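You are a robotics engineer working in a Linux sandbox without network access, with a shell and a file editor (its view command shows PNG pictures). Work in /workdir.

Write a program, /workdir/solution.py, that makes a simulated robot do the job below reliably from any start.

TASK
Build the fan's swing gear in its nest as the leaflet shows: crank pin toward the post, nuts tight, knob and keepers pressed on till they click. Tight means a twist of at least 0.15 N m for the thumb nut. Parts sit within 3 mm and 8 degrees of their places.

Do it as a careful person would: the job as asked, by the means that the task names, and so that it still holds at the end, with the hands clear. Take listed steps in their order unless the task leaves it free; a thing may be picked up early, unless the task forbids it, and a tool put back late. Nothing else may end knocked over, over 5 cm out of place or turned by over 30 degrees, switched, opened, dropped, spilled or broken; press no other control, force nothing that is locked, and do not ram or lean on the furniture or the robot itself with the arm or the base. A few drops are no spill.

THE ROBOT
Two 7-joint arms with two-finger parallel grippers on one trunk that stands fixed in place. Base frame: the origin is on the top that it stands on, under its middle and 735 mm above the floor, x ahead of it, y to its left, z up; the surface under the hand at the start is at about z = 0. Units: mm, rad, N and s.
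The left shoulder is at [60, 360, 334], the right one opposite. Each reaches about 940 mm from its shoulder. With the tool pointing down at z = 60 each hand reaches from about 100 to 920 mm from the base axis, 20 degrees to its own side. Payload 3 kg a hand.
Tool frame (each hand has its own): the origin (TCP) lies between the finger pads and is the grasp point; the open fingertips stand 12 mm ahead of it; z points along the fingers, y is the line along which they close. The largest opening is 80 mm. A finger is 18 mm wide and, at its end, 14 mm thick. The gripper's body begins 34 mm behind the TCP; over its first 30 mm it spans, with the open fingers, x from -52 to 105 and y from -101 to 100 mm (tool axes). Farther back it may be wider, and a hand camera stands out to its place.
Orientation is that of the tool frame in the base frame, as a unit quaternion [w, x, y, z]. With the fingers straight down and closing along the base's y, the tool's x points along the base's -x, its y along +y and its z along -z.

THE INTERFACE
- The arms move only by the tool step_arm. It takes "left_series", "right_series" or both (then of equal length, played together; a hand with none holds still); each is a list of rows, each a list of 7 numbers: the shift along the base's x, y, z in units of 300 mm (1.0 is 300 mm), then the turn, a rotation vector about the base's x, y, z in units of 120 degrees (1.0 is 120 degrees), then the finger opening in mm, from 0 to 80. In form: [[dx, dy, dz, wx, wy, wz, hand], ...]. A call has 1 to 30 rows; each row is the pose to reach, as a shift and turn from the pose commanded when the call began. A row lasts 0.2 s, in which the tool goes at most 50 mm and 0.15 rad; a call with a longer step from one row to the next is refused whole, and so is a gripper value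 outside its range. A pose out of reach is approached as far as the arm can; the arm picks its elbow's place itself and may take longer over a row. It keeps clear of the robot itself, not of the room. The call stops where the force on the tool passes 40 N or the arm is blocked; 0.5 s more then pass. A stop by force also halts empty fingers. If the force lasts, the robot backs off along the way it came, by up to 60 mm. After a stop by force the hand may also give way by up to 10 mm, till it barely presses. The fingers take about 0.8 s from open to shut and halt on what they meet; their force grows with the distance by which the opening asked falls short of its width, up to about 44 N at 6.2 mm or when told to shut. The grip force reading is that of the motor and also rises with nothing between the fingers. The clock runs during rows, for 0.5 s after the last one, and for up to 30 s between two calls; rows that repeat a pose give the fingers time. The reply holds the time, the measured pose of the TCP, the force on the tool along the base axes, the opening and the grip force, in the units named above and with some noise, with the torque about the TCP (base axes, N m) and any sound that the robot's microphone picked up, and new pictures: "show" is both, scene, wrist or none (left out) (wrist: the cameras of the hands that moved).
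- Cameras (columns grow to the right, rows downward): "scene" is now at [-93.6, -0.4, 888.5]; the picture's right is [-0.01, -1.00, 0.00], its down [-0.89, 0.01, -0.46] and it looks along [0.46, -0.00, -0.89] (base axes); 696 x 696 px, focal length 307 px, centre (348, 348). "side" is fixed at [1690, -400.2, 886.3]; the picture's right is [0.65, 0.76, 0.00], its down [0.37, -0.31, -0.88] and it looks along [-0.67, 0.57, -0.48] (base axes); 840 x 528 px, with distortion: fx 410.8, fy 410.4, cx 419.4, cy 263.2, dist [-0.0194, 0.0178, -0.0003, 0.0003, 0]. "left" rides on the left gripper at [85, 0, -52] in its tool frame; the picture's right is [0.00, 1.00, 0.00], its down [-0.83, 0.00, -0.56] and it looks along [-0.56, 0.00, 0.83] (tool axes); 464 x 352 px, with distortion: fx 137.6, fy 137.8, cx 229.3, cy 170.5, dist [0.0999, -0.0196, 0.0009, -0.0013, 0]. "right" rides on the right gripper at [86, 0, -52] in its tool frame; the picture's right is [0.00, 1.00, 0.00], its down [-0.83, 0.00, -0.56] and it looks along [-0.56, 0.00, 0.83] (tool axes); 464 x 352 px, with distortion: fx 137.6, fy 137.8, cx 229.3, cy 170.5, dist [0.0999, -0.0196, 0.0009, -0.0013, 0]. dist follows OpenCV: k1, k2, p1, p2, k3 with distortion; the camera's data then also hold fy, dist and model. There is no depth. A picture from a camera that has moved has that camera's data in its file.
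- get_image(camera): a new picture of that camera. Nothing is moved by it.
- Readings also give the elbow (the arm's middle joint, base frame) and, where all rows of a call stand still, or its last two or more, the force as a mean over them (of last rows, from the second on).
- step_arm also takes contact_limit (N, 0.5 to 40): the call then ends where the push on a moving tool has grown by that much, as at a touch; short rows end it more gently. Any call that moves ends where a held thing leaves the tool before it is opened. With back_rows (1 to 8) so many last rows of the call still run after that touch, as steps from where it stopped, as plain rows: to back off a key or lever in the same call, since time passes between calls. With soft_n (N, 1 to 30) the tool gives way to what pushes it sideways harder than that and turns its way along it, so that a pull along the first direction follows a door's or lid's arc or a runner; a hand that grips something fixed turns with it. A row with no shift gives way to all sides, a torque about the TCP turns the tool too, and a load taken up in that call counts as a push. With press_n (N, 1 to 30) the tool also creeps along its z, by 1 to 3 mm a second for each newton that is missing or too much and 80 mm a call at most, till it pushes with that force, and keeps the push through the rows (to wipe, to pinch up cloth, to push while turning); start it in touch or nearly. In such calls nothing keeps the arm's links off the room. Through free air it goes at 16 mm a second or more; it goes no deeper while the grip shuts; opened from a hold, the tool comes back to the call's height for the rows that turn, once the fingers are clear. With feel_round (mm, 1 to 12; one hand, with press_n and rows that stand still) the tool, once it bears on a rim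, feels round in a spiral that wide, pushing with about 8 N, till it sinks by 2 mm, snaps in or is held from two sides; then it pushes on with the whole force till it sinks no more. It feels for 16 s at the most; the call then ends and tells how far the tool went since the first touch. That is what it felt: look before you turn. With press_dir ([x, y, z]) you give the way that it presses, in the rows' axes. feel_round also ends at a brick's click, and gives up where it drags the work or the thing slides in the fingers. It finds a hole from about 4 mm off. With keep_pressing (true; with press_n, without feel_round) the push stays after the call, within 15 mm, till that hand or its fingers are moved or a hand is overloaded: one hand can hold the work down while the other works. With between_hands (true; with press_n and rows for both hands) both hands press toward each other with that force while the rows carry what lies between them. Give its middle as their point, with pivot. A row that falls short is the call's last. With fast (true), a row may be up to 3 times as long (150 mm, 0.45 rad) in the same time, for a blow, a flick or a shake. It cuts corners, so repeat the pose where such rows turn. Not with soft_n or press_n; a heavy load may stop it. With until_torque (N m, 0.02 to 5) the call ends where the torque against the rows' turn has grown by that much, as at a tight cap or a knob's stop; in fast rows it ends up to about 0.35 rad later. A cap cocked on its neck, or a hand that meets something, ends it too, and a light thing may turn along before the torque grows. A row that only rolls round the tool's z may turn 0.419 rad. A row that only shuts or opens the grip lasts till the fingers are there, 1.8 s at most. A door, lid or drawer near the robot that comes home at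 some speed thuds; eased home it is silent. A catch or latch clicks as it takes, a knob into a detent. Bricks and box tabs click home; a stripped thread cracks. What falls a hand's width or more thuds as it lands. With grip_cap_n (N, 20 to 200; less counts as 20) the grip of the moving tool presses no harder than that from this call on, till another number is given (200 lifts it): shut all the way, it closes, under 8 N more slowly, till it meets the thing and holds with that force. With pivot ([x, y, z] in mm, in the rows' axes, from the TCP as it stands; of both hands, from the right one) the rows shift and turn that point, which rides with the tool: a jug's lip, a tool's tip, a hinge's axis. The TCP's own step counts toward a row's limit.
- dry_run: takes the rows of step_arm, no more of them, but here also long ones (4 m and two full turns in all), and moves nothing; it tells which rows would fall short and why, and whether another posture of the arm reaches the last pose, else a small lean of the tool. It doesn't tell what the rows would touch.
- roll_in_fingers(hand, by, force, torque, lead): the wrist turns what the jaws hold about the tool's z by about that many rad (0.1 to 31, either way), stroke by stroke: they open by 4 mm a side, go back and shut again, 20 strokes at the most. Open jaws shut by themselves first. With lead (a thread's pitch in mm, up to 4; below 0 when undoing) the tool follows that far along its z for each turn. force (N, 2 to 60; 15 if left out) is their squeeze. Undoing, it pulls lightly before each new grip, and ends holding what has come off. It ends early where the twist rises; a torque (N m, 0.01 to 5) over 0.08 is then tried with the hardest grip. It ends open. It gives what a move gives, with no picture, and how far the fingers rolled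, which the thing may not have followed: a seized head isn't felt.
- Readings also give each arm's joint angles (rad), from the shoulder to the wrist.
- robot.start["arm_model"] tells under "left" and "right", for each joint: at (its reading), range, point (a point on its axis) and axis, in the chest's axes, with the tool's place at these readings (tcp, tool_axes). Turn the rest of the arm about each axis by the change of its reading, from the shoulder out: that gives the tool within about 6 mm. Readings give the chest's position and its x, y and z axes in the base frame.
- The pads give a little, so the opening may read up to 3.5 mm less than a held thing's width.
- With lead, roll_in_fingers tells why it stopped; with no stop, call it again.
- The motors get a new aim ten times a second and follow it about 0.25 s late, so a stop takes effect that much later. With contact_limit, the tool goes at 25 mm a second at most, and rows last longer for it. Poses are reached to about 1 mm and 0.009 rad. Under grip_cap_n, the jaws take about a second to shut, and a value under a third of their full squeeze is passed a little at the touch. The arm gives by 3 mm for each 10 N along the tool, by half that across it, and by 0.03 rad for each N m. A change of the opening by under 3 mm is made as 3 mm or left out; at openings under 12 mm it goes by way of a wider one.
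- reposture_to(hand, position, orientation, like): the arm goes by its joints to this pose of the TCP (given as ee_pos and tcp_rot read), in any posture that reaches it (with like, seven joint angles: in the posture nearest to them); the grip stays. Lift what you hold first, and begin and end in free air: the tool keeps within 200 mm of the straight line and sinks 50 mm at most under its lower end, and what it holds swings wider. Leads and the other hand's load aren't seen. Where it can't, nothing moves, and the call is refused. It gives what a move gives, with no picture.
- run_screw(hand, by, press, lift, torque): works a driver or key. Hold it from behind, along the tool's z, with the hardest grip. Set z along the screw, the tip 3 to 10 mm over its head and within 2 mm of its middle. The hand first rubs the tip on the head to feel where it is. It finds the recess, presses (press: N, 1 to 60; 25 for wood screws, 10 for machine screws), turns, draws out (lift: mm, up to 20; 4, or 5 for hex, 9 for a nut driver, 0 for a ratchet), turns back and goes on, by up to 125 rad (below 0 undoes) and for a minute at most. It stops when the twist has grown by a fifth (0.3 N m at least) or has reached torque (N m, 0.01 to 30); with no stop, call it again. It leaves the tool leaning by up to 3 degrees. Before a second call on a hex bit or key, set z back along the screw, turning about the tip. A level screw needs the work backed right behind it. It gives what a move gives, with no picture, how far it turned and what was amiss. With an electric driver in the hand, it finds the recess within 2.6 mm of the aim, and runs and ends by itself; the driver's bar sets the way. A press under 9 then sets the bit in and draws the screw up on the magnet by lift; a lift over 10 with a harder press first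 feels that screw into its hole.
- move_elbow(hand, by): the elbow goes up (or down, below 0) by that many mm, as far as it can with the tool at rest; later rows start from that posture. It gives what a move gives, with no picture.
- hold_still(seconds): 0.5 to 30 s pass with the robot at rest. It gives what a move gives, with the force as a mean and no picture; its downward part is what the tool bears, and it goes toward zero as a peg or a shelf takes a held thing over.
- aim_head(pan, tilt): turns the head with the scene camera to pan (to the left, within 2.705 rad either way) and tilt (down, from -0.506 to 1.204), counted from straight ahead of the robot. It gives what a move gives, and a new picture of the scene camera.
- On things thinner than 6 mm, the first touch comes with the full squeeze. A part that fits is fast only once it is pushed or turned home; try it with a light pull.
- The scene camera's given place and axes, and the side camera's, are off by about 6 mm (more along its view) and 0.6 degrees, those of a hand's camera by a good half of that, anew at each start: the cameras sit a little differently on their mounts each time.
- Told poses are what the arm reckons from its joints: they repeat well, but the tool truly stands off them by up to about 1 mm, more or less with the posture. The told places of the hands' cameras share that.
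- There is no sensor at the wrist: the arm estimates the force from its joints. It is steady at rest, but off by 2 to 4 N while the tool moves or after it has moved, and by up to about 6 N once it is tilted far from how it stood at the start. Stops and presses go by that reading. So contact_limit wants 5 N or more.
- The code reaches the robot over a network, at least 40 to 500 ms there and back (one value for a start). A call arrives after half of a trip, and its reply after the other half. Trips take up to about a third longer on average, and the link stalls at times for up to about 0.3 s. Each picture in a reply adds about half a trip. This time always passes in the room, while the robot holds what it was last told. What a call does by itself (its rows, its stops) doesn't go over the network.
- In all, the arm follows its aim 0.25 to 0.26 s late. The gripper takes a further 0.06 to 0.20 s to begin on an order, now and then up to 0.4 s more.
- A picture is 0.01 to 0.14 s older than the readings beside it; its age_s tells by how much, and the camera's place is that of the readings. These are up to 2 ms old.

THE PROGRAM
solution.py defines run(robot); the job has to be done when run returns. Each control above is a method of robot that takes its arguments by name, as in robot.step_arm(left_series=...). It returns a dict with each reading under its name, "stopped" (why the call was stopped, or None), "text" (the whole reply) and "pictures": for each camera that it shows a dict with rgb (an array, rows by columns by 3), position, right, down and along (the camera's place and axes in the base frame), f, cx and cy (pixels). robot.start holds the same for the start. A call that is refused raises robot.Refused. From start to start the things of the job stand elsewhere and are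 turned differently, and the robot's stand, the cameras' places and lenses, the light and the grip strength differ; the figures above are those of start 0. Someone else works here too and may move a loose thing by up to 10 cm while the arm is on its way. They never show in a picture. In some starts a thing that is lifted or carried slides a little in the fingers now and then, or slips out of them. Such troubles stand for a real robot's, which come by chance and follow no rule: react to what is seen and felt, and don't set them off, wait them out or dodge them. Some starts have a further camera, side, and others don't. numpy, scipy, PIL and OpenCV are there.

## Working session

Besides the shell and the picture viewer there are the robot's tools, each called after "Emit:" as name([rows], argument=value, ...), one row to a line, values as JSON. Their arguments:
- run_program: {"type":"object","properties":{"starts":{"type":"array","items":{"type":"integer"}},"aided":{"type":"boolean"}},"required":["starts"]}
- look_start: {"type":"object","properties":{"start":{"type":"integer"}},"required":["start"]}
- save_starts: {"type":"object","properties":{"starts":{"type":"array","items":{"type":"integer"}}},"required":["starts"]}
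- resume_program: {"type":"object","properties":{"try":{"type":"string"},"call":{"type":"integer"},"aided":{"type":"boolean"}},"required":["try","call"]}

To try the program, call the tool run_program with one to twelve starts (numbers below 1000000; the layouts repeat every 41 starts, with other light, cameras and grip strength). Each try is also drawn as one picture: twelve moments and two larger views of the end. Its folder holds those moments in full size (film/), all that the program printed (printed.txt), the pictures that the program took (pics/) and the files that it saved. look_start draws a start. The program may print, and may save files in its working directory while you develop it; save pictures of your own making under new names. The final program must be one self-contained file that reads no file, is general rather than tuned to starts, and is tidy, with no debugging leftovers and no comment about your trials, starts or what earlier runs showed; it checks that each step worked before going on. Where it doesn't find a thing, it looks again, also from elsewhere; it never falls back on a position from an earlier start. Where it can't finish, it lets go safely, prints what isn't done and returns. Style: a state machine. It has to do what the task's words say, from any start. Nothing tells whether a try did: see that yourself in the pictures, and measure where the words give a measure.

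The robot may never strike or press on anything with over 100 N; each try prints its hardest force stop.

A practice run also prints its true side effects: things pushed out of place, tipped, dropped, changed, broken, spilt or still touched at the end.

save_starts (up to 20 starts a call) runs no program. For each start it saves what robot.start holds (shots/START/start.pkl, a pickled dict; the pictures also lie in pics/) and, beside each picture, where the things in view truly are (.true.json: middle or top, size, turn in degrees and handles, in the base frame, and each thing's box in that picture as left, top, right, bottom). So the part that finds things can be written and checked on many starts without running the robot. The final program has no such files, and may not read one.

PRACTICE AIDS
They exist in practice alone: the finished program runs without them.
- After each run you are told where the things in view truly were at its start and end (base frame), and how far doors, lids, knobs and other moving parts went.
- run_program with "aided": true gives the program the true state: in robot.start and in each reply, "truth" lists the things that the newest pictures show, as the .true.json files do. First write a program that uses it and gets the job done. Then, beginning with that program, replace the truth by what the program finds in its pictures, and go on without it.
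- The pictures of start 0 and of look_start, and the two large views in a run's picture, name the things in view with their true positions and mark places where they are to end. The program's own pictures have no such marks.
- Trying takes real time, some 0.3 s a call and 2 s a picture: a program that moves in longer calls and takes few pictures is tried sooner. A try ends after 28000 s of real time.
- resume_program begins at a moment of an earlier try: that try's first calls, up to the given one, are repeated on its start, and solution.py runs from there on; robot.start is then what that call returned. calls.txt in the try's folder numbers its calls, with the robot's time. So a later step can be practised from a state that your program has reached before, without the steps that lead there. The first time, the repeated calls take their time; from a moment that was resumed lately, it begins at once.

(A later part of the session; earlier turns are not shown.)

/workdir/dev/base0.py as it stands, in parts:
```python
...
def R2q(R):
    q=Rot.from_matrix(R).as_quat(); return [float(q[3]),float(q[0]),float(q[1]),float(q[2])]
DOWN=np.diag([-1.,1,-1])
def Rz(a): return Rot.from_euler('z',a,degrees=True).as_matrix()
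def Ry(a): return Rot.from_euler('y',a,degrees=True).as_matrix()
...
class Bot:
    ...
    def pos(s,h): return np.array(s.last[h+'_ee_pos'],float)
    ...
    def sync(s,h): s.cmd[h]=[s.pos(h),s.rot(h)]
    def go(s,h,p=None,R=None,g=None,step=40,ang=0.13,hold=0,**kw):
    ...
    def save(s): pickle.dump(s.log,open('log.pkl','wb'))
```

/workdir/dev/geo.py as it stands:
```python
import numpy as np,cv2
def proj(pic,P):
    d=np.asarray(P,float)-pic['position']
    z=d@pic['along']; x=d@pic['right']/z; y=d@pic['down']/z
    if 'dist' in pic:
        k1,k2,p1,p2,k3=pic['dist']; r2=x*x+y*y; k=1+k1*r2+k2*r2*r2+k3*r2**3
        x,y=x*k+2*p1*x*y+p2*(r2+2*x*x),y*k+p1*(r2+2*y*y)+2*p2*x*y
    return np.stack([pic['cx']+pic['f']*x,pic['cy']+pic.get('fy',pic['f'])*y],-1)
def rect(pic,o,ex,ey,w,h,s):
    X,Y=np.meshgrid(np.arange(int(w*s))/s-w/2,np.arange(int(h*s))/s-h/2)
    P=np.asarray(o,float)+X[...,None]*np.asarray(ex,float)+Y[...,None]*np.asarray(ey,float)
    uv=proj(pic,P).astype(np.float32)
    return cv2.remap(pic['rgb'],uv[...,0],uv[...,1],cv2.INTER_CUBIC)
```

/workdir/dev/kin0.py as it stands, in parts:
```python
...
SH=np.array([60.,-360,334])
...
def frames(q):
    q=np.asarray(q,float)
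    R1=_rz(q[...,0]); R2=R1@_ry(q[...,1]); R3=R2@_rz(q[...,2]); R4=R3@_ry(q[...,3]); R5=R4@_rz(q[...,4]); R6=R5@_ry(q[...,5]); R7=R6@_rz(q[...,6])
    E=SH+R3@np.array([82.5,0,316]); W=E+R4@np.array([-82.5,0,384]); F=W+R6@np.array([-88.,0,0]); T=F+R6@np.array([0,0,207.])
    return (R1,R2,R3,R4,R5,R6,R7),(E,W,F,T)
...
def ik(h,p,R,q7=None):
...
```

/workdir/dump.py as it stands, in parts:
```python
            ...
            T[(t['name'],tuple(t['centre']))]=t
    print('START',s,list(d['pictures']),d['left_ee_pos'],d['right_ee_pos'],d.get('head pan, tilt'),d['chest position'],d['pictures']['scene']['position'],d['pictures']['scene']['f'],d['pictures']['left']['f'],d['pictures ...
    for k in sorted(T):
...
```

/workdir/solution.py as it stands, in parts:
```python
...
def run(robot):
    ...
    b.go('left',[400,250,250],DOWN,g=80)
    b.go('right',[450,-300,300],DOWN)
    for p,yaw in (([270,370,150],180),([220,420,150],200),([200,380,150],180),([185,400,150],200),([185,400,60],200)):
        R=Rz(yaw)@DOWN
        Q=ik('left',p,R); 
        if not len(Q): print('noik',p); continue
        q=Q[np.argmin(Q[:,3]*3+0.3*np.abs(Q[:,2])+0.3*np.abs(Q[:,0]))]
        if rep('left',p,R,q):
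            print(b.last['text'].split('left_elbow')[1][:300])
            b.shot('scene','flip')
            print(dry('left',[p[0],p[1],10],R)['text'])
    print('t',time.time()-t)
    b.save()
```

View /tmp/m.png

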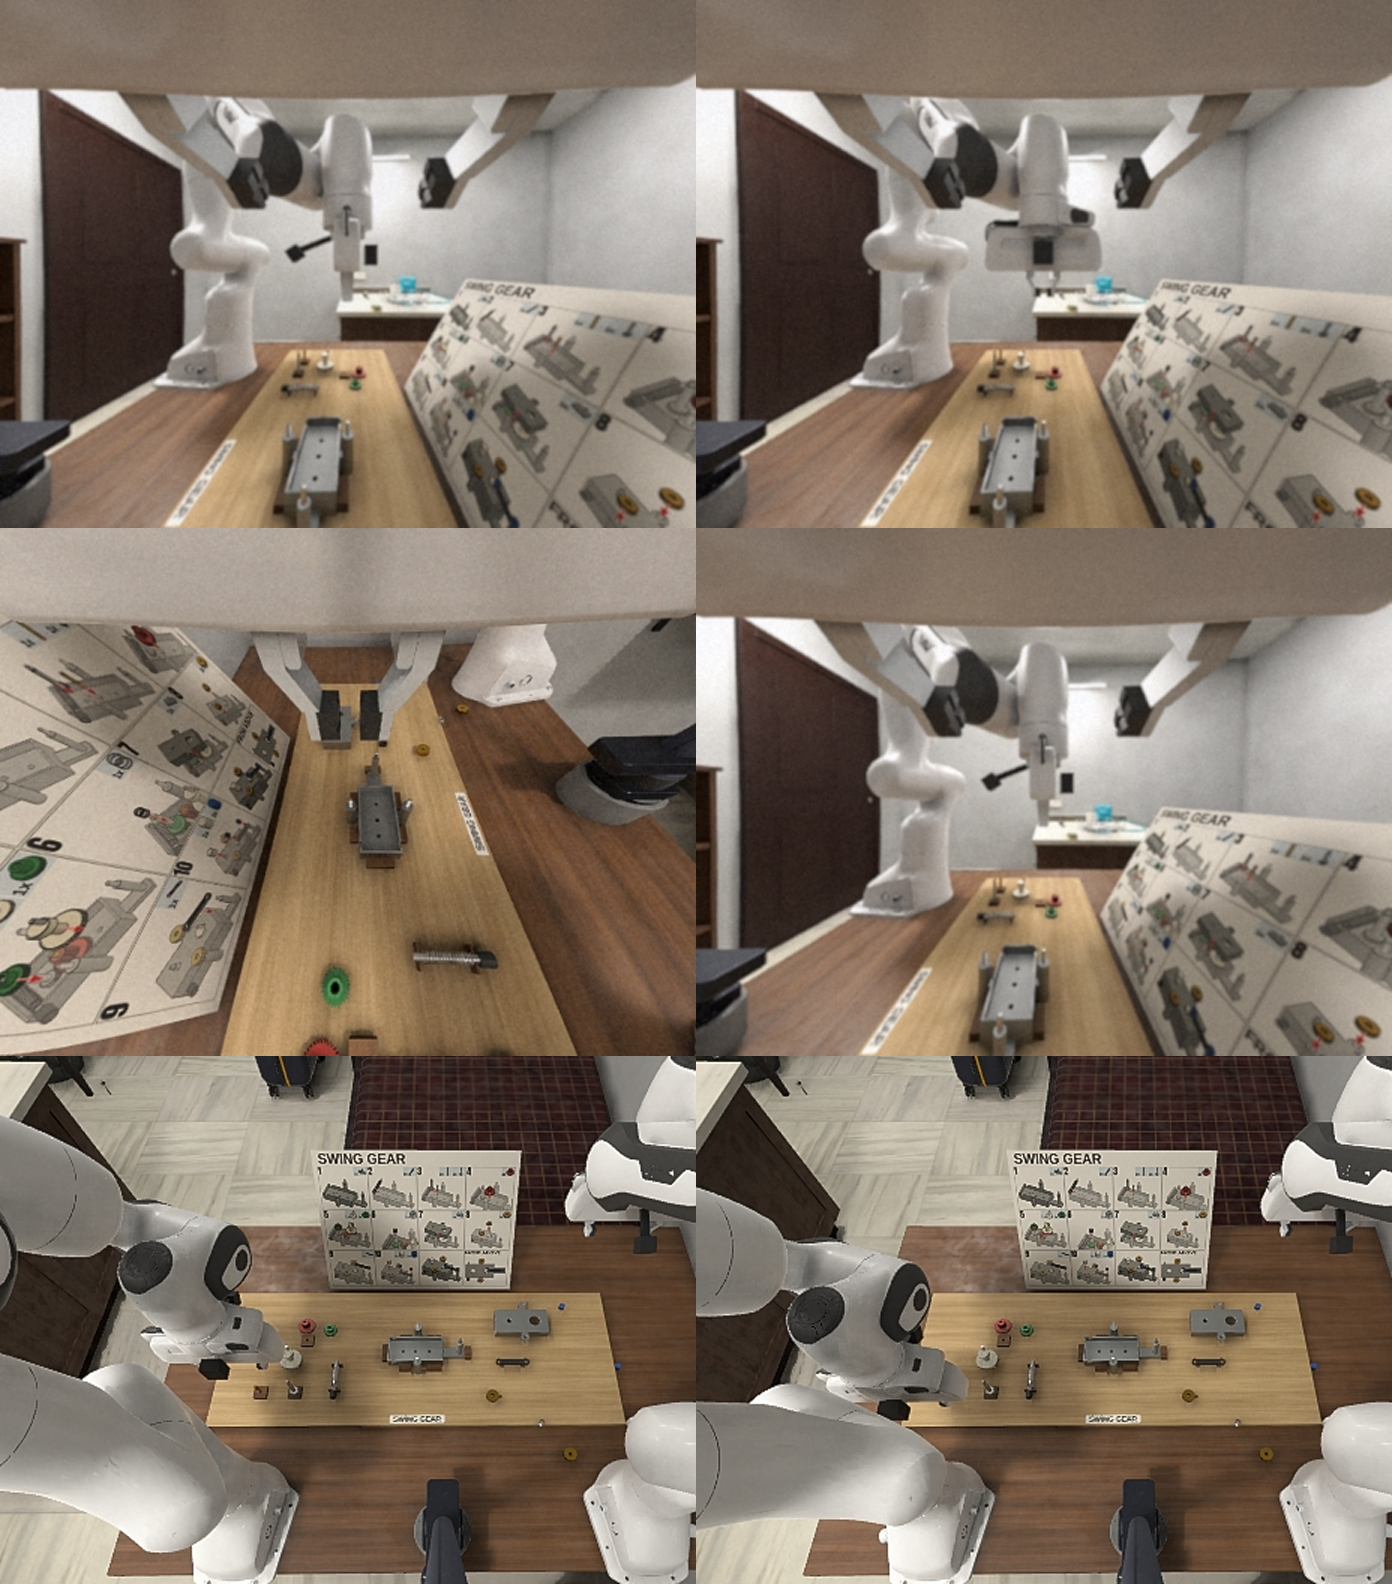

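```bash
cd /workdir; cat >> dev/geo.py <<'E'
from scipy.spatial.transform import Rotation as Rot
def unproj(pic,uv):
    uv=np.asarray(uv,float); xd=(uv[...,0]-pic['cx'])/pic['f']; yd=(uv[...,1]-pic['cy'])/pic.get('fy',pic['f']); x,y=xd,yd
    if 'dist' in pic:
        k1,k2,p1,p2,k3=pic['dist']
        for _ in range(20):
            r2=x*x+y*y; k=1+k1*r2+k2*r2*r2+k3*r2**3
            x,y=(xd-2*p1*x*y-p2*(r2+2*x*x))/k,(yd-p1*(r2+2*y*y)-2*p2*x*y)/k
    return x[...,None]*pic['right']+y[...,None]*pic['down']+pic['along']
def corr(pic,c):
    A=np.stack([pic['right'],pic['down'],pic['along']],1); B=A@Rot.from_rotvec(c[3:6]).as_matrix()
    return {**pic,'position':pic['position']+A@c[:3],'right':B[:,0],'down':B[:,1],'along':B[:,2]}
E
cat > /tmp/a.py <<'E'
import pickle,cv2,numpy as np,sys
sys.path.insert(0,'dev')
from geo import *
from scipy.optimize import least_squares
np.set_printoptions(precision=2,suppress=True)
L=pickle.load(open('runs/003_start0/log.pkl','rb'))
pics=[l['pic'] for l in L[1:8]]
# holes as seen in the montage
man={1:[(310,198),(356,198),(409,198)],7:[(1029-728,273),(1083-728,272),(1145-728,272)],2:[(310,747-504),(347,713-504),(384,680-504)],3:[(1075-728,782-504),(1077-728,730-504),(1080-728,681-504)],5:[(341,1176-1008),(371,1203-1008),(412,1238-1008)],6:[(1112-728,1172-1008),(1114-728,1211-1008),(1116-728,1266-1008)]}
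obs=[]
for i,pts in man.items():
    g=L[i]['pic']['rgb'].astype(float).mean(2)
    for j,(x,y) in enumerate(pts):
        u=463-(x/2+50-.25); v=351-(y/2+100-.25)
        for _ in range(3):
            Y,X=np.mgrid[:352,:464]; r=np.hypot(X-u,Y-v); bg=np.median(g[(r>5)&(r<7)]); w=np.clip((bg*0.85-g)/(bg*.3),0,1)*(r<5.5); u,v=(w*X).sum()/w.sum(),(w*Y).sum()/w.sum()
        obs.append((i,j,u,v))
def res(x):
    P=x[6:].reshape(3,3); r=[proj(corr(L[i]['pic'],x[:6]),P[j])-[u,v] for i,j,u,v in obs]
    return np.r_[np.ravel(r),x[:3]/20,x[3:6]/0.04]
s=least_squares(res,np.r_[np.zeros(6),360,75,25,360,50,25,360,25,25])
print(s.x[:3],np.degrees(s.x[3:6]),s.x[6:].reshape(3,3),s.fun[:-6].reshape(-1,6))
np.save('/tmp/cal.npy',s.x[:6])
E
python3 /tmp/a.py
```

```text
[-0.6  -5.48 -2.83] [ 0.1   0.29 -0.34] [[360.    82.54  14.22]
 [360.1   56.44  14.37]
 [360.4   26.43  14.32]] [[-0.13  0.18 -0.13  0.09 -0.05  0.15]
 [-0.   -0.02 -0.03  0.02 -0.09 -0.  ]
 [ 0.18 -0.1   0.02 -0.13  0.22 -0.14]
 [-0.2  -0.07 -0.06 -0.12  0.02 -0.03]
 [-0.28  0.19 -0.2   0.24 -0.09  0.07]
 [ 0.28 -0.16  0.27 -0.08  0.28 -0.07]]
```

```bash
cd /workdir; cat > dev/col0.py <<'E'
def chain(a,b,n): return np.linspace(a,b,n)
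def caps(q,hand_sign=1):
    (R1,R2,R3,R4,R5,R6,R7),(E,W,F,T)=frames(q); s=hand_sign
    S=SH+0*E; I=np.eye(3)+0*R1
    C=[('l0',S,I,(-70,0,-274),(-10,0,-274),62),('l1',S,I,(0,0,-334),(0,0,-50),60),('l2',S,R2,(0,-62,0),(0,62,0),58),('l3',S,R3,(0,0,96),(0,0,246),60),
       ('l4',E,R4,(0,-58,0),(0,58,0),55),('l5a',W,R5,(0,0,-310),(0,0,-210),57),('l5b',W,R5,(0,80*s,-200),(0,80*s,-20),32),('l6',W,R5,(0,-10*s,0),(0,70*s,0),48),
       ('l7',F,R6,(0,0,-45),(0,0,80),44),('hand',T,R7,(0,-72,-64),(0,72,-64),32),('cam',T,R7,(92,0,-60),(92,0,-60),22),('box',T,R7,(-40,0,-85),(-40,0,-55),18),('fing',T,R7,(0,-45,-5),(0,45,-5),14)]
    return {n:(o+R@np.array(a,float),o+R@np.array(b,float),r) for n,o,R,a,b,r in C}
def cd(A,B):
    t=np.linspace(0,1,15)[:,None]; a=A[0]+t*(A[1]-A[0]); b=B[0]+t*(B[1]-B[0])
    return np.linalg.norm(a[:,None]-b[None],axis=-1).min()-A[2]-B[2]
def selfc(q,s):
    C=caps(q,s); return sorted((round(float(cd(C[a],C[b])),1),a,b) for a in('l0','l1','l2','l3') for b in('l5a','l5b','l6','l7','hand','cam','box','fing') if (a,b)!=('l3','l5a'))[:2]
E
cat dev/base0.py dev/kin0.py dev/col0.py > solution.py; cat >> solution.py <<'E'
def run(robot):
    np.set_printoptions(precision=2,suppress=True)
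    b=Bot(robot)
    def rep(h,p,R,q):
        try:
            b.last=robot.reposture_to(hand=h,position=[float(v) for v in p],orientation=R2q(R),like=[float(v) for v in q]); b.sync(h); return True
        except robot.Refused as e: print('refused',p,np.array(q),e,selfc(q,1),selfc(q,-1)); return False
    for h,sg in(('left',1),('right',-1)):
        for yaw,tilt,q5 in((0,0,0),(0,30,0),(90,0,1.5),(-90,0,-1.5),(180,0,2.3),(0,0,2.3),(0,0,-2.3),(0,0,1.5),(0,0,-1.5)):
            rad=Rz(-35*sg); p=np.array([60,360*sg,110])+rad@[270 if q5 else 330,0,0]; R=rad@Rz(yaw*sg)@Ry(tilt)@DOWN
            Q=ik(h,p,R)
            if not len(Q): print('noik',yaw,tilt,q5); continue
            q=Q[np.argmin(np.abs(Q[:,4]-q5)+0.3*np.abs(Q[:,2])+0.3*np.abs(Q[:,0]-.6))]
            if not rep(h,p,R,q): continue
            b.go(h,p-rad@[170,0,0],step=10); b.sync(h)
            q2=b.last[h+'_joint angles']; t=b.last['text']; i=t.find('can:')
            print(h,yaw,tilt,'rho %.0f'%np.hypot(*(b.pos(h)[:2]-[60,360*sg])),np.array(q2),t[i+12:i+55] if i>0 else '',selfc(q2,1),selfc(q2,-1))
        rep(h,[450,300*sg,300],DOWN,[0,0,0,2.3,0,1,0])
E
```

```text
(no output)
```

Emit:
run_program(starts=[1], aided=true)

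```text
start 1: the program ran to its end; ended at 110 s after 34 calls; force stops 0; side effects: none; picture: runs/005_start1/film.png
truly, at the start (base frame, mm): worm shaft middle [294.0, 120.0, 26.0], turned -90.0 degrees; clutch spindle middle [270.0, 200.0, 44.0], turned -90.0 degrees; idler gear middle [405.0, 319.0, 23.0], turned 19.0 degrees; crank gear middle [361.0, 212.0, 44.0], turned -36.0 degrees; worm gear middle [499.0, 28.0, 20.0], turned -34.0 degrees; gear case lid middle [430.0, -275.0, 23.0], turned -90.0 degrees; swing link middle [335.0, -250.0, 23.0], turned -90.0 degrees; thumb nut middle [238.0, -245.0, 19.0], turned -55.0 degrees; pull knob middle [189.0, -345.0, 9.0], turned 80.0 degrees; link keeper middle [363.0, -436.0, 18.0], turned 50.0 degrees; link keeper middle [416.0, -363.0, 18.0], turned 66.0 degrees; swing gear leaflet middle [632.0, -50.0, 133.0], turned -90.0 degrees; gear case middle [360.0, -68.0, 45.0], turned -90.0 degrees; swing gear board middle [360.0, -50.0, 14.0], turned -90.0 degrees
truly, at the end (base frame, mm): worm shaft middle [294.0, 120.0, 26.0], turned -90.0 degrees; clutch spindle middle [270.0, 200.0, 44.0], turned -90.0 degrees; idler gear middle [405.0, 319.0, 23.0], turned 19.0 degrees; crank gear middle [361.0, 212.0, 44.0], turned -36.0 degrees; worm gear middle [499.0, 28.0, 20.0], turned -34.0 degrees; gear case lid middle [430.0, -275.0, 23.0], turned -90.0 degrees; swing link middle [335.0, -250.0, 23.0], turned -90.0 degrees; thumb nut middle [238.0, -245.0, 19.0], turned -55.0 degrees; pull knob middle [189.0, -345.0, 9.0], turned 80.0 degrees; link keeper middle [363.0, -436.0, 18.0], turned 50.0 degrees; link keeper middle [416.0, -363.0, 18.0], turned 66.0 degrees; swing gear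 leaflet middle [632.0, -50.0, 133.0], turned -90.0 degrees; gear case middle [360.0, -68.0, 45.0], turned -90.0 degrees; swing gear board middle [360.0, -50.0, 14.0], turned -90.0 degrees
] [(30.1, 'l2', 'l7'), (62.5, 'l2', 'l5b')]
left 0 0 rho 197 [-0.98  0.21  1.8   2.87  2.56 -0.38 -2.38] row 8: the arm would meet the robot's body; [(22.4, 'l1', 'cam'), (32.5, 'l2', 'l7')] [(22.4, 'l1', 'cam'), (32.5, 'l2', 'l7')]
left 0 0 rho 193 [ 2.39  0.1  -1.89  2.84 -2.85 -0.35 -3.53] row 9: the arm would meet the robot's body; [(19.2, 'l1', 'cam'), (30.5, 'l2', 'l7')] [(19.2, 'l1', 'cam'), (30.5, 'l2', 'l7')]
left 0 0 rho 258 [-0.38 -1.36  1.6   3.03  1.57  1.35 -0.88] row 2: joint 4 at its end (1 is at the shou [(40.2, 'l2', 'l6'), (79.5, 'l2', 'l5a')] [(-32.8, 'l2', 'l5b'), (-7.5, 'l2', 'l6')]
refused [281.17 205.13 110.  ] [ 1.65 -1.03 -1.52  3.   -1.44  1.05  0.87] it found no way there; nothing moved [(-20.5, 'l2', 'l5b'), (2.2, 'l2', 'l6')] [(50.1, 'l2', 'l6'), (85.5, 'l2', 'l5a')]
right 0 0 rho 259 [-0.38 -1.19  1.55  3.03  1.51  1.19 -0.87] row 8: joint 4 at its end (1 is at the shou [(40.5, 'l2', 'l6'), (79.7, 'l2', 'l5a')] [(-32.0, 'l2', 'l5b'), (-7.0, 'l2', 'l6')]
right 0 30 rho 159 [-0.4  -0.99  1.46  3.03  0.98  1.37 -0.72]  [(27.6, 'l1', 'cam'), (42.5, 'l2', 'l6')] [(-2.2, 'l2', 'l5b'), (10.7, 'l2', 'l6')]
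right 90 0 rho 258 [-0.38 -1.36  1.59  3.03  1.57  1.35  0.69] row 2: joint 4 at its end (1 is at the shou [(40.2, 'l2', 'l6'), (79.5, 'l2', 'l5a')] [(-32.8, 'l2', 'l5b'), (-7.5, 'l2', 'l6')]
refused [ 281.17 -205.13  110.  ] [ 1.65 -1.14 -1.55  3.   -1.48  1.15 -0.69] it found no way there; nothing moved [(-21.0, 'l2', 'l5b'), (2.2, 'l2', 'l6')] [(50.8, 'l2', 'l6'), (85.9, 'l2', 'l5a')]
right 180 0 rho 194 [-0.98  0.27  1.84  2.9   2.44 -0.41  0.92] row 9: the arm would meet the robot's body; [(30.7, 'l2', 'l7'), (76.7, 'l1', 'box')] [(30.7, 'l2', 'l7'), (60.4, 'l2', 'l5b')]
right 0 0 rho 196 [-1.01  0.22  1.83  2.88  2.55 -0.38 -2.37] row 9: the arm would meet the robot's body; [(21.3, 'l1', 'cam'), (31.0, 'l2', 'l7')] [(21.3, 'l1', 'cam'), (31.0, 'l2', 'l7')]
right 0 0 rho 194 [ 2.38  0.11 -1.87  2.84 -2.85 -0.35 -3.53] row 9: the arm would meet the robot's body; [(19.5, 'l1', 'cam'), (30.9, 'l2', 'l7')] [(19.5, 'l1', 'cam'), (30.9, 'l2', 'l7')]
right 0 0 rho 258 [-0.38 -1.35  1.59  3.03  1.57  1.35 -0.87] row 2: joint 4 at its end (1 is at the shou [(40.2, 'l2', 'l6'), (79.5, 'l2', 'l5a')] [(-32.8, 'l2', 'l5b'), (-7.5, 'l2', 'l6')]
refused [ 281.17 -205.13  110.  ] [ 1.65 -1.03 -1.52  3.   -1.44  1.05  0.87] it found no way there; nothing moved [(-20.5, 'l2', 'l5b'), (2.2, 'l2', 'l6')] [(50.1, 'l2', 'l6'), (85.5, 'l2', 'l5a')]
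```

```bash
mkdir -p /workdir/src; cd /workdir; cat > src/10_base.py <<'E'
import cv2
import numpy as np
from scipy import ndimage
from scipy.spatial.transform import Rotation

HANDS = ('left', 'right')
OTHER = {'left': 'right', 'right': 'left'}
UP = np.array([0.0, 0.0, 1.0])
DOWN = np.diag([-1.0, 1.0, -1.0])


class Trouble(Exception):
    """A step did not work; the state machine decides what to do about it."""


# ---------------------------------------------------------------- geometry

def vec(*values):
    return np.array(values, float)


def unit(v):
    return v / np.maximum(np.linalg.norm(v, axis=-1, keepdims=True), 1e-9)


def wrap(angle):
    return (angle + np.pi) % (2 * np.pi) - np.pi


def turn_about(angle, i, j):
    matrix = np.zeros(np.shape(angle) + (3, 3)) + np.eye(3)
    matrix[..., i, i] = matrix[..., j, j] = np.cos(angle)
    matrix[..., j, i] = np.sin(angle)
    matrix[..., i, j] = -np.sin(angle)
    return matrix


def rot_y(angle):
    return turn_about(angle, 2, 0)


def rot_z(angle):
    return turn_about(angle, 0, 1)


def rot_vec(v):
    return Rotation.from_rotvec(v).as_matrix()


def rot_log(matrix):
    return Rotation.from_matrix(matrix).as_rotvec()


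class Pose:
    """A rigid placement: pose @ pose composes, pose(points) maps points."""

    def __init__(self, p=(0, 0, 0), R=np.eye(3)):
        self.p, self.R = np.array(p, float), np.array(R, float)

    def __matmul__(self, other):
        return Pose(self(other.p), self.R @ other.R)

    def __call__(self, points):
        return np.asarray(points, float) @ self.R.T + self.p

    def inv(self):
        return Pose(-self.p @ self.R, self.R.T)

    def shifted(self, by):
        return Pose(self.p + by, self.R)

    def raised(self, by):
        return self.shifted(UP * by)

    def turned(self, R, about):
        return Pose(about + R @ (self.p - about), R @ self.R)

    @property
    def axis(self):
        return self.R[:, 2]

    @property
    def yaw(self):
        return float(np.arctan2(self.R[1, 0], self.R[0, 0]))


def tool_pose(p, yaw, lean=0.0):
    """Fingers down at p. At yaw 0 the camera looks ahead; a positive lean lifts the camera."""
    return Pose(p, rot_z(yaw) @ rot_y(lean) @ DOWN)


def tool_yaw(tool):
    return float(np.arctan2(-tool.R[0, 1], tool.R[1, 1]))
E
cat > src/20_kin.py <<'E'


# ---------------------------------------------------------------- the arms' kinematics
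# Joint angles are those of the readings. The left arm is the right one's mirror image.

MIRROR = {'right': vec(1, 1, 1), 'left': vec(1, -1, 1)}
SHOULDER = vec(60, -360, 334)
JOINT_LOW = vec(-2.862, -1.728, -2.862, 0.105, -2.862, -0.576, -3.648)
JOINT_HIGH = vec(2.862, 1.728, 2.862, 3.037, 2.862, 3.124, 2.077)
UPPER_ARM, FOREARM, ELBOW_OFFSET, WRIST_OFFSET, HAND_LENGTH = 316.0, 384.0, 82.5, 88.0, 207.0

# Capsules round the links: frame, one end, other end, radius, number of spheres that stand for it.
TRUNK_LINKS = [('base', (-70, 0, -274), (-10, 0, -274), 62, 2), ('base', (0, 0, -334), (0, 0, -50), 60, 7),
               ('shoulder', (0, -62, 0), (0, 62, 0), 58, 4), ('upper', (0, 0, 96), (0, 0, 246), 60, 4)]
ELBOW_LINKS = [('elbow', (0, -58, 0), (0, 58, 0), 55, 3), ('forearm', (0, 0, -310), (0, 0, -210), 57, 3)]
WRIST_LINKS = [('forearm', (0, 80, -200), (0, 80, -20), 32, 6), ('forearm', (0, -10, 0), (0, 70, 0), 48, 3),
               ('tool', (0, 0, -252), (0, 0, -140), 44, 4)]
HAND_LINKS = [('tool', (0, -72, -64), (0, 72, -64), 32, 6), ('tool', (92, 0, -60), (92, 0, -60), 22, 1),
              ('tool', (-40, 0, -85), (-40, 0, -55), 18, 2), ('tool', (0, -45, -5), (0, 45, -5), 14, 5)]
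LINKS = TRUNK_LINKS + ELBOW_LINKS + WRIST_LINKS + HAND_LINKS
RADII = np.concatenate([[link[3]] * link[4] for link in LINKS]).astype(float)
ELBOW_FROM, WRIST_FROM, HAND_FROM = np.cumsum(
    [sum(link[4] for link in group) for group in (TRUNK_LINKS, ELBOW_LINKS, WRIST_LINKS)])


def link_frames(q):
    """Origin and axes of each link of the right arm, for one or many postures."""
    q = np.asarray(q, float)
    shoulder = rot_z(q[..., 0]) @ rot_y(q[..., 1])
    upper = shoulder @ rot_z(q[..., 2])
    elbow = upper @ rot_y(q[..., 3])
    forearm = elbow @ rot_z(q[..., 4])
    wrist = forearm @ rot_y(q[..., 5])
    at_elbow = SHOULDER + upper @ vec(ELBOW_OFFSET, 0, UPPER_ARM)
    at_wrist = at_elbow + elbow @ vec(-ELBOW_OFFSET, 0, FOREARM)
    at_shoulder = SHOULDER + 0 * at_elbow
    return {'base': (at_shoulder, np.eye(3) + 0 * upper), 'shoulder': (at_shoulder, shoulder),
            'upper': (at_shoulder, upper), 'elbow': (at_elbow, elbow), 'forearm': (at_wrist, forearm),
            'tool': (at_wrist + wrist @ vec(-WRIST_OFFSET, 0, HAND_LENGTH), wrist @ rot_z(q[..., 6]))}


def forward(hand, q):
    """Position and axes of the tool."""
    p, R = link_frames(q)['tool']
    return p * MIRROR[hand], R * np.outer(MIRROR[hand], MIRROR[hand])


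def arm_spheres(hand, q):
    frames = link_frames(q)
    centres = [frames[frame][0][..., None, :] + np.linspace(a, b, n) @ np.swapaxes(frames[frame][1], -1, -2)
               for frame, a, b, _, n in LINKS]
    return np.concatenate(centres, -2) * MIRROR[hand]


def postures(hand, tool, step=0.04):
    """All postures that reach a tool pose, in closed form, sampled along the last joint."""
    p, R = tool.p * MIRROR[hand], tool.R * np.outer(MIRROR[hand], MIRROR[hand])
    q7 = np.arange(JOINT_LOW[6], JOINT_HIGH[6], step)
    wrist = R @ rot_z(-q7)
    line = p - HAND_LENGTH * R[:, 2] + WRIST_OFFSET * wrist[:, :, 0] - SHOULDER
    span, line = np.linalg.norm(line, axis=1), unit(line)
    upper, fore = np.hypot(ELBOW_OFFSET, UPPER_ARM), np.hypot(ELBOW_OFFSET, FOREARM)
    upper_bend, fore_bend = np.arctan2(ELBOW_OFFSET, UPPER_ARM), np.arctan2(ELBOW_OFFSET, FOREARM)
    across, along = (line * wrist[:, :, 0]).sum(1), line @ R[:, 2]
    found = []
    with np.errstate(invalid='ignore'):
        q4 = np.pi + upper_bend + fore_bend - np.arccos((upper ** 2 + fore ** 2 - span ** 2) / (2 * upper * fore))
        off_line = np.arccos((fore ** 2 + span ** 2 - upper ** 2) / (2 * fore * span)) + fore_bend
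        for wrist_side in (1, -1):
            q6 = -np.arctan2(across, along) - wrist_side * np.arccos(np.cos(off_line) / np.hypot(across, along))
            forearm = wrist @ rot_y(-q6)
            z = forearm[:, :, 2]
            x = -unit(line - z * (line * z).sum(1)[:, None])
            y = np.cross(z, x)
            q5 = np.arctan2((forearm[:, :, 0] * y).sum(1), (forearm[:, :, 0] * x).sum(1))
            arm = np.stack([x, y, z], -1) @ rot_y(-q4)
            for side in (1, -1):
                q1 = np.arctan2(side * arm[:, 1, 2], side * arm[:, 0, 2])
                q3 = np.arctan2(side * arm[:, 2, 1], -side * arm[:, 2, 0])
                found.append(np.stack([q1, side * np.arccos(arm[:, 2, 2]), q3, q4, q5, wrap(q6), q7], 1))
        found = np.vstack(found)
        return found[((found > JOINT_LOW) & (found < JOINT_HIGH)).all(1)]


def jacobian(hand, q):
    """Tool twist per joint, with 300 mm counted as one radian."""
    p, R = forward(hand, q + np.vstack([np.zeros(7), 1e-4 * np.eye(7)]))
    return np.hstack([(p[1:] - p[0]) / 300, rot_log(R[1:] @ R[0].T)]).T / 1e-4


def follow(hand, q, goal):
    """The postures along a straight tool move made with the least joint motion, or None."""
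    path = [np.array(q, float)]
    for _ in range(80):
        p, R = forward(hand, path[-1])
        twist = np.r_[(goal.p - p) / 300, rot_log(goal.R @ R.T)]
        size = np.linalg.norm(twist)
        if size < 2e-3:
            return np.array(path)
        J = jacobian(hand, path[-1])
        step = J.T @ np.linalg.solve(J @ J.T + 1e-5 * np.eye(6), twist * min(1, 0.08 / size))
        if np.abs(step).max() > 0.6:
            break
        path.append(path[-1] + step)
    return None


def joint_margin(q):
    return np.minimum(q - JOINT_LOW, JOINT_HIGH - q).min(-1)


def sphere_gap(a, radii_a, b, radii_b):
    distance = np.linalg.norm(a[..., :, None, :] - b[..., None, :, :], axis=-1)
    return (distance - radii_a[:, None] - radii_b).min((-1, -2))
E
cat > /tmp/a.py <<'E'
import time
exec(open('src/10_base.py').read()+open('src/20_kin.py').read())
np.set_printoptions(precision=2,suppress=True,linewidth=200)
MAST=np.linspace((5,0,0),(-110,0,900),14)
def clear(h,Q,wall):
    S=arm_spheres(h,Q)
    own=sphere_gap(S[:,:ELBOW_FROM],RADII[:ELBOW_FROM],S[:,WRIST_FROM:],RADII[WRIST_FROM:])-30
    O=arm_spheres(OTHER[h],np.array([0,-.5,0,1.6,0,1.5,0]))[:13]
    oth=sphere_gap(S[:,9:],RADII[9:],O,RADII[:13])-25
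    m=sphere_gap(S[:,9:],RADII[9:],MAST,np.full(14,55.))-20
    w=(S[...,1]-RADII-wall).min(1)-25
    return np.minimum.reduce([own,oth,m,w])
def best(p,wall,leans=(0,10,20,30,40)):
    for h in HANDS:
        for lean in leans:
            c=[]
            for yaw in range(0,360,15):
                Q=postures(h,tool_pose(p,np.radians(yaw),np.radians(lean)))
                Q=Q[(joint_margin(Q)>0.1)&(Q[:,3]>0.75)]
                if len(Q):
                    k=clear(h,Q,wall); Q=Q[k>0]; k=k[k>0]
                    if len(Q):
                        cost=np.abs(Q[:,2])+.3*np.abs(Q[:,4]); i=cost.argmin(); c.append((cost[i],yaw,Q[i],k[i]))
            if c:
                b=min(c,key=lambda x:x[0]); print('  ',h,'lean',lean,len(c),'yaws; best',b[1],b[2],'%.0f'%b[3])
                if len(c)>2 and b[0]<0.8: break
for p,by in (((270,370,48),50),((220,420,48),100),((220,370,48),50),((270,420,48),100),((185,-400,16),0),((212,-471,28),-100),((269,-493,16),-50),((-3,-190,16),100),((12,-233,16),100),((176,-283,16),50),((367,-526,15),-100),((140,-106,15),50)):
    print(p); best(vec(*p),by-680)
E
time python3 /tmp/a.py
```

```text
(270, 370, 48)
   left lean 0 24 yaws; best 105 [-0.16  0.24  0.25  2.76  2.76 -0.16 -0.85] 20
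   left lean 10 24 yaws; best 270 [ 0.49  0.24  0.01  2.91  2.02 -0.17 -3.09] 17
   right lean 0 23 yaws; best 225 [ 1.25  1.05  0.06  1.17 -0.06  0.93 -2.61] 0
(220, 420, 48)
   left lean 0 9 yaws; best 150 [-0.37  0.18  0.19  2.88  2.76 -0.09 -0.33] 3
   left lean 10 4 yaws; best 75 [-0.71  0.27 -0.    2.81 -2.67 -0.22 -3.01] 8
   left lean 20 6 yaws; best 315 [ 0.19  0.38 -0.    2.77  2.53 -0.34 -3.13] 3
   right lean 20 1 yaws; best 330 [1.1  1.21 0.37 0.98 0.   0.91 1.75] 3
   right lean 30 2 yaws; best 330 [1.27 1.17 0.01 1.   0.63 0.95 1.43] 10
   right lean 40 3 yaws; best 330 [ 1.26  1.19 -0.01  1.    0.86  1.    1.27] 22
(220, 370, 48)
   left lean 0 6 yaws; best 165 [-0.    0.15  0.2   2.94  2.64 -0.06  0.43] 15
   left lean 10 2 yaws; best 315 [ 0.27  0.27 -0.01  2.83  2.73 -0.21 -3.25] 6
   left lean 20 3 yaws; best 60 [-0.55  0.38  0.01  2.76 -2.65 -0.35 -3.13] 5
   left lean 30 1 yaws; best 300 [ 0.58  0.5  -0.04  2.69  2.62 -0.47 -3.13] 4
   left lean 40 6 yaws; best 15 [ 1.2   0.33 -1.13  2.94  0.6   0.89 -0.33] 18
   right lean 0 8 yaws; best 135 [ 0.86  1.19  0.76  1.21 -0.83  1.05 -0.65] 1
   right lean 10 1 yaws; best 45 [ 0.88  1.36  0.95  0.95 -0.87  1.33  0.83] 0
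   right lean 20 3 yaws; best 330 [1.16 0.98 0.19 1.36 0.27 0.76 1.59] 4
(270, 420, 48)
   left lean 0 24 yaws; best 270 [-0.4   0.25  0.26  2.74  2.76 -0.17  1.79] 29
   left lean 10 24 yaws; best 285 [ 0.2   0.27 -0.    2.82  2.25 -0.2  -3.37] 25
   right lean 10 6 yaws; best 270 [ 1.15  1.18  0.25  1.01 -0.24  0.82 -3.33] 1
(185, -400, 16)
   left lean 40 2 yaws; best 15 [ 1.29  1.26 -0.04  0.92  0.82  1.15  1.11] 1
(212, -471, 28)
   left lean 40 1 yaws; best 45 [1.04 1.47 0.63 0.75 0.06 0.74 1.79] 18
   right lean 0 16 yaws; best 30 [-0.3   0.25 -0.    2.89  2.38  0.   -3.21] 4
(269, -493, 16)
   right lean 0 24 yaws; best 225 [-0.22  0.33  0.    2.82  1.9  -0.    0.23] 57
(-3, -190, 16)
   left lean 10 1 yaws; best 240 [-0.34 -1.31  1.96  1.94  1.28  1.19 -1.09] 3
   left lean 30 2 yaws; best 45 [ 1.28  0.79  0.11  2.02 -1.68 -0.36 -2.41] 13
   left lean 40 4 yaws; best 30 [ 1.    0.98  0.37  1.8  -2.16 -0.47 -2.33] 0
   right lean 0 6 yaws; best 315 [ 1.57  0.31  0.07  2.86 -2.54  0.04 -1.33] 1
   right lean 10 4 yaws; best 45 [ 1.24  0.39  0.13  2.87 -2.18 -0.06 -3.53] 4
(12, -233, 16)
   left lean 40 1 yaws; best 60 [1.26 0.75 0.42 1.94 2.33 0.13 0.23] 0
(176, -283, 16)
   left lean 0 2 yaws; best 240 [ 1.38  0.8   0.02  1.76 -0.02  0.59 -0.69] 2
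   left lean 20 1 yaws; best 345 [1.2  0.88 0.15 1.59 0.24 0.88 0.87] 0
   left lean 30 3 yaws; best 345 [1.29 0.94 0.   1.46 0.5  1.09 0.71] 7
   right lean 30 1 yaws; best 345 [ 0.08  0.62 -0.01  2.64 -2.71 -0.41 -3.25] 2
   right lean 40 2 yaws; best 0 [ 1.59  0.49 -0.9   2.93  1.04  0.93 -0.45] 4
(367, -526, 15)
   right lean 0 24 yaws; best 105 [-0.5   0.33 -0.    2.82 -0.   -0.   -2.33] 113
(140, -106, 15)
   left lean 0 21 yaws; best 75 [ 0.91  0.53  0.38  2.4  -0.67  0.31 -3.09] 0
   right lean 0 22 yaws; best 195 [ 0.93  0.33  0.    2.81 -1.7   0.   -0.77] 24
real	0m5.501s
user	0m5.118s
sys	0m0.335s
```

```bash
cd /workdir; cat > dev/simple.py <<'E'
import pickle,time
def q2R(q): return Rotation.from_quat([q[1],q[2],q[3],q[0]]).as_matrix()
class Bot:
    def __init__(s,robot):
        s.r=robot; s.last=robot.start; s.log=[]; s.cmd={h:s.tool(h) for h in HANDS}; s.g={h:80. for h in HANDS}
    def tool(s,h): return Pose(s.last[h+'_ee_pos'],q2R(s.last[h+'_tcp_rot']))
    def q(s,h): return np.array(s.last[h+'_joint angles'])
    def rows(s,h,T,step=40,hold=0):
        c=s.cmd[h]; w=rot_log(T.R@c.R.T); d=T.p-c.p
        n=min(30-hold,max(1,int(np.ceil(max(np.linalg.norm(d)/step,np.linalg.norm(w)/0.13)))))
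        return [[float(v) for v in [*(d*min(i,n)/n/300),*(w*min(i,n)/n/np.radians(120)),s.g[h]]] for i in range(1,n+1+hold)]
    def go(s,h,T=None,g=None,step=40,hold=0,**kw):
        if g is not None: s.g[h]=float(g)
        T=T or s.cmd[h]
        s.last=s.r.step_arm(**{h+'_series':s.rows(h,T,step,hold)},**kw); s.cmd[h]=T
        if s.last['stopped'] or 'out of reach' in s.last['text'] or 'press_n' in kw: s.cmd[h]=s.tool(h)
        return s.last
    def dry(s,h,T): return s.r.dry_run(**{h+'_series':s.rows(h,T,1000)})['text']
    def rep(s,h,T,like=None):
        Q=postures(h,T)
        if not len(Q): print('noik',T.p); return False
        q=Q[np.argmin(np.abs(Q[:,2])+0.3*np.abs(Q[:,4])+0.3/(joint_margin(Q)*10+.1) if like is None else np.abs(Q-like).sum(1))]
        x,y,z,w=Rotation.from_matrix(T.R).as_quat()
        try: s.last=s.r.reposture_to(hand=h,position=T.p.tolist(),orientation=[w,x,y,z],like=q.tolist())
        except s.r.Refused as e: print('refused',T.p,q,e); return False
        s.cmd[h]=T; return True
    def shot(s,cam,tag):
        r=s.r.get_image(camera=cam)
        s.log.append({'tag':tag,'cam':cam,'pic':r['pictures'][cam],'read':{k:v for k,v in s.last.items() if k not in('pictures','truth')},'truth':r.get('truth')}); return r
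    def save(s): pickle.dump(s.log,open('log.pkl','wb'))
rad=np.radians
np.set_printoptions(precision=2,suppress=True,linewidth=200)
E
cat src/10_base.py src/20_kin.py dev/simple.py > solution.py; cat >> solution.py <<'E'
def run(robot):
    import re
    b=Bot(robot); h='left'
    # fine positioning
    T=tool_pose((380,50,150),0); b.go(h,T)
    print('fine',b.tool(h).p-T.p)
    for d in ((0,0,0),(0,0,0),(.3,0,0),(.3,0,0),(.3,0,0),(0,.3,0),(0,.3,0),(-.3,0,0),(-.3,0,0),(0,0,-.3),(0,0,-.3),(0,0,-10),(0,0,-10),(0,0,-10),(0,0,30)):
        T=T.shifted(d); b.go(h,T,step=3); print(d,b.tool(h).p-T.p,rot_log(b.tool(h).R@T.R.T)*1000,b.last['left_ft_force'])
    # support function of the hand against the bare table
    for lean in (0,30,45,60,75,-20,-35):
        T=tool_pose((640,400,110),rad(0),rad(lean)) if lean<50 else tool_pose((560,400,110),0,rad(lean))
        if lean>=50: T=tool_pose((150,140,110),rad(-90),rad(lean))
        b.go(h,b.tool(h).raised(60))
        if not b.rep(h,T.raised(60)): continue
        b.go(h,T,g=30); r=b.go(h,T.raised(-115),step=5,contact_limit=7)
        print('lean',lean,b.tool(h).p,r['stopped'],r['left_ft_force'],r['text'][r['text'].find('left_elbow'):r['text'].find('right_ee')])
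        b.go(h,T)
    b.go(h,b.tool(h).raised(80))
    # hand against the other arm's foot and the mast
    b.rep('right',tool_pose((450,-400,500),0))
    out=[]
    for yaw,lean in ((0,0),(90,0),(180,0),(-90,0),(0,30),(45,30),(90,30)):
        T=tool_pose((270,-250,60),rad(yaw),rad(lean))
        if not b.rep(h,T.raised(90)): continue
        for goal in ((60,-360,20),(60,-360,100),(120,-420,20),(0,-250,20),(0,0,30),(0,0,150)):
            G=Pose(goal,T.R); d=G.p-b.cmd[h].p
            mid=Pose((250,-200,goal[2]),T.R) if goal[1]>-300 else Pose((250,-290,goal[2]),T.R)
            rows=b.rows(h,mid,1000)+b.rows(h,G,1000); t=robot.dry_run(left_series=rows)['text']
            out.append((b.q(h),mid.p,G.p,T.R,t))
    pickle.dump(out,open('dry.pkl','wb'))
    b.rep(h,tool_pose((400,20,250),0)); b.go(h,g=30,hold=4)
    R=tool_pose((370,-40,330),rad(90),rad(-56)); 
    b.rep('right',tool_pose((400,-120,240),rad(90),rad(-30))); b.shot('right','hand')
    for yaw in (30,-45,-90,-150):
        b.rep(h,tool_pose((400,60,180),rad(yaw))); b.shot('right','hand')
    b.save()
E
```

```text
(no output)
```

Emit:
run_program(starts=[1], aided=true)

```text
start 1: the program ran to its end; ended at 148 s after 114 calls; force stops 2, the hardest at 40 N; side effects: none; picture: runs/006_start1/film.png
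truly, at the start (base frame, mm): worm shaft middle [294.0, 120.0, 26.0], turned -90.0 degrees; clutch spindle middle [270.0, 200.0, 44.0], turned -90.0 degrees; idler gear middle [405.0, 319.0, 23.0], turned 19.0 degrees; crank gear middle [361.0, 212.0, 44.0], turned -36.0 degrees; worm gear middle [499.0, 28.0, 20.0], turned -34.0 degrees; gear case lid middle [430.0, -275.0, 23.0], turned -90.0 degrees; swing link middle [335.0, -250.0, 23.0], turned -90.0 degrees; thumb nut middle [238.0, -245.0, 19.0], turned -55.0 degrees; pull knob middle [189.0, -345.0, 9.0], turned 80.0 degrees; link keeper middle [363.0, -436.0, 18.0], turned 50.0 degrees; link keeper middle [416.0, -363.0, 18.0], turned 66.0 degrees; swing gear leaflet middle [632.0, -50.0, 133.0], turned -90.0 degrees; gear case middle [360.0, -68.0, 45.0], turned -90.0 degrees; swing gear board middle [360.0, -50.0, 14.0], turned -90.0 degrees
truly, at the end (base frame, mm): worm shaft middle [294.0, 120.0, 26.0], turned -90.0 degrees; clutch spindle middle [270.0, 200.0, 44.0], turned -90.0 degrees; idler gear middle [405.0, 319.0, 23.0], turned 19.0 degrees; crank gear middle [361.0, 212.0, 44.0], turned -36.0 degrees; worm gear middle [499.0, 28.0, 20.0], turned -34.0 degrees; gear case lid middle [430.0, -275.0, 23.0], turned -90.0 degrees; swing link middle [335.0, -250.0, 23.0], turned -90.0 degrees; thumb nut middle [238.0, -245.0, 19.0], turned -56.0 degrees; pull knob middle [189.0, -345.0, 9.0], turned 80.0 degrees; link keeper middle [416.0, -363.0, 18.0], turned 66.0 degrees; gear case middle [360.0, -68.0, 45.0], turned -90.0 degrees; swing gear board middle [360.0, -50.0, 14.0], turned -90.0 degrees; swing gear leaflet middle [618.0, -263.0, 133.0], turned -90.0 degrees
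 0, 0) [ 0.   0.2 -0.3] [0. 0. 0.] [-1.7, -0.9, 1.9]
(0.3, 0, 0) [-0.3  0.2 -0.3] [0. 0. 0.] [-1.8, -1.0, 2.0]
(0.3, 0, 0) [ 0.5 -0.1 -0.3] [0. 0. 0.] [-2.8, -0.4, 2.5]
(0.3, 0, 0) [ 0.2 -0.1 -0.2] [0. 0. 0.] [-2.8, -0.4, 2.6]
(0, 0.3, 0) [ 0.2 -0.4 -0.2] [0. 0. 0.] [-2.8, -0.4, 2.6]
(0, 0.3, 0) [ 0.2  0.1 -0.3] [0. 0. 0.] [-2.8, -0.2, 2.6]
(-0.3, 0, 0) [ 0.4  0.1 -0.3] [0. 0. 0.] [-2.8, -0.2, 2.7]
(-0.3, 0, 0) [-0.2  0.2 -0.4] [0. 0. 0.] [-2.4, -0.5, 2.0]
(0, 0, -0.3) [-0.2  0.2 -0.1] [0. 0. 0.] [-2.5, -0.5, 1.9]
(0, 0, -0.3) [-0.2  0.2  0.2] [0. 0. 0.] [-2.6, -0.6, 2.0]
(0, 0, -10) [ 0.1  0.5 -0.2] [0. 0. 0.] [-0.5, -1.1, 2.2]
(0, 0, -10) [-0.1  0.3 -0.3] [0. 0. 0.] [-1.8, 0.1, 1.9]
(0, 0, -10) [ 0.1  0.2 -0.6] [0. 0. 0.] [0.2, -1.1, 1.6]
(0, 0, 30) [0.4 0.  0.1] [0. 0. 0.] [-0.8, -1.2, 1.7]
lean 0 [639.7 399.5  12.2] stopped in row 22 (left hand): the force on the tool changed by as much as was asked; the commanded pose now lies on the row's line, as far along as the tool got [-0.3, -0.5, 0.2] left_elbow: [318.1, 371.0, 534.0]

lean 30 [640.  400.2  15. ] stopped in row 21 (left hand): the force on the tool changed by as much as was asked; the commanded pose now lies on the row's line, as far along as the tool got [-1.3, -0.3, 3.9] left_elbow: [353.8, 376.0, 475.1]

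lean 45 [640.3 400.1  15. ] stopped in row 21 (left hand): the force on the tool changed by as much as was asked; the commanded pose now lies on the row's line, as far along as the tool got [-2.3, 1.1, 4.4] left_elbow: [377.8, 376.0, 408.1]

lean 60 [149.9 140.   22.4] stopped in row 19 (left hand): the force on the tool changed by as much as was asked; the commanded pose now lies on the row's line, as far along as the tool got [0.2, 0.3, 0.6] left_elbow: [74.3, 131.9, 568.0]

lean 75 [149.7 140.1  38.3] stopped in row 16 (left hand): the force on the tool changed by as much as was asked; the commanded pose now lies on the row's line, as far along as the tool got [2.2, -0.3, 1.2] left_elbow: [123.9, 114.1, 538.9]

lean -20 [640.2 400.2  14.5] stopped in row 21 (left hand): the force on the tool changed by as much as was asked; the commanded pose now lies on the row's line, as far along as the tool got [-0.9, -1.8, 2.0] left_elbow: [318.0, 385.0, 532.9]

lean -35 [640.  400.   15.2] stopped in row 21 (left hand): the force on the tool passed its limit at 40 N (the readings are from after the stop); the commanded pose is now the measured one [0.8, -1.5, 1.0] left_elbow: [336.0, 373.9, 509.0]
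```

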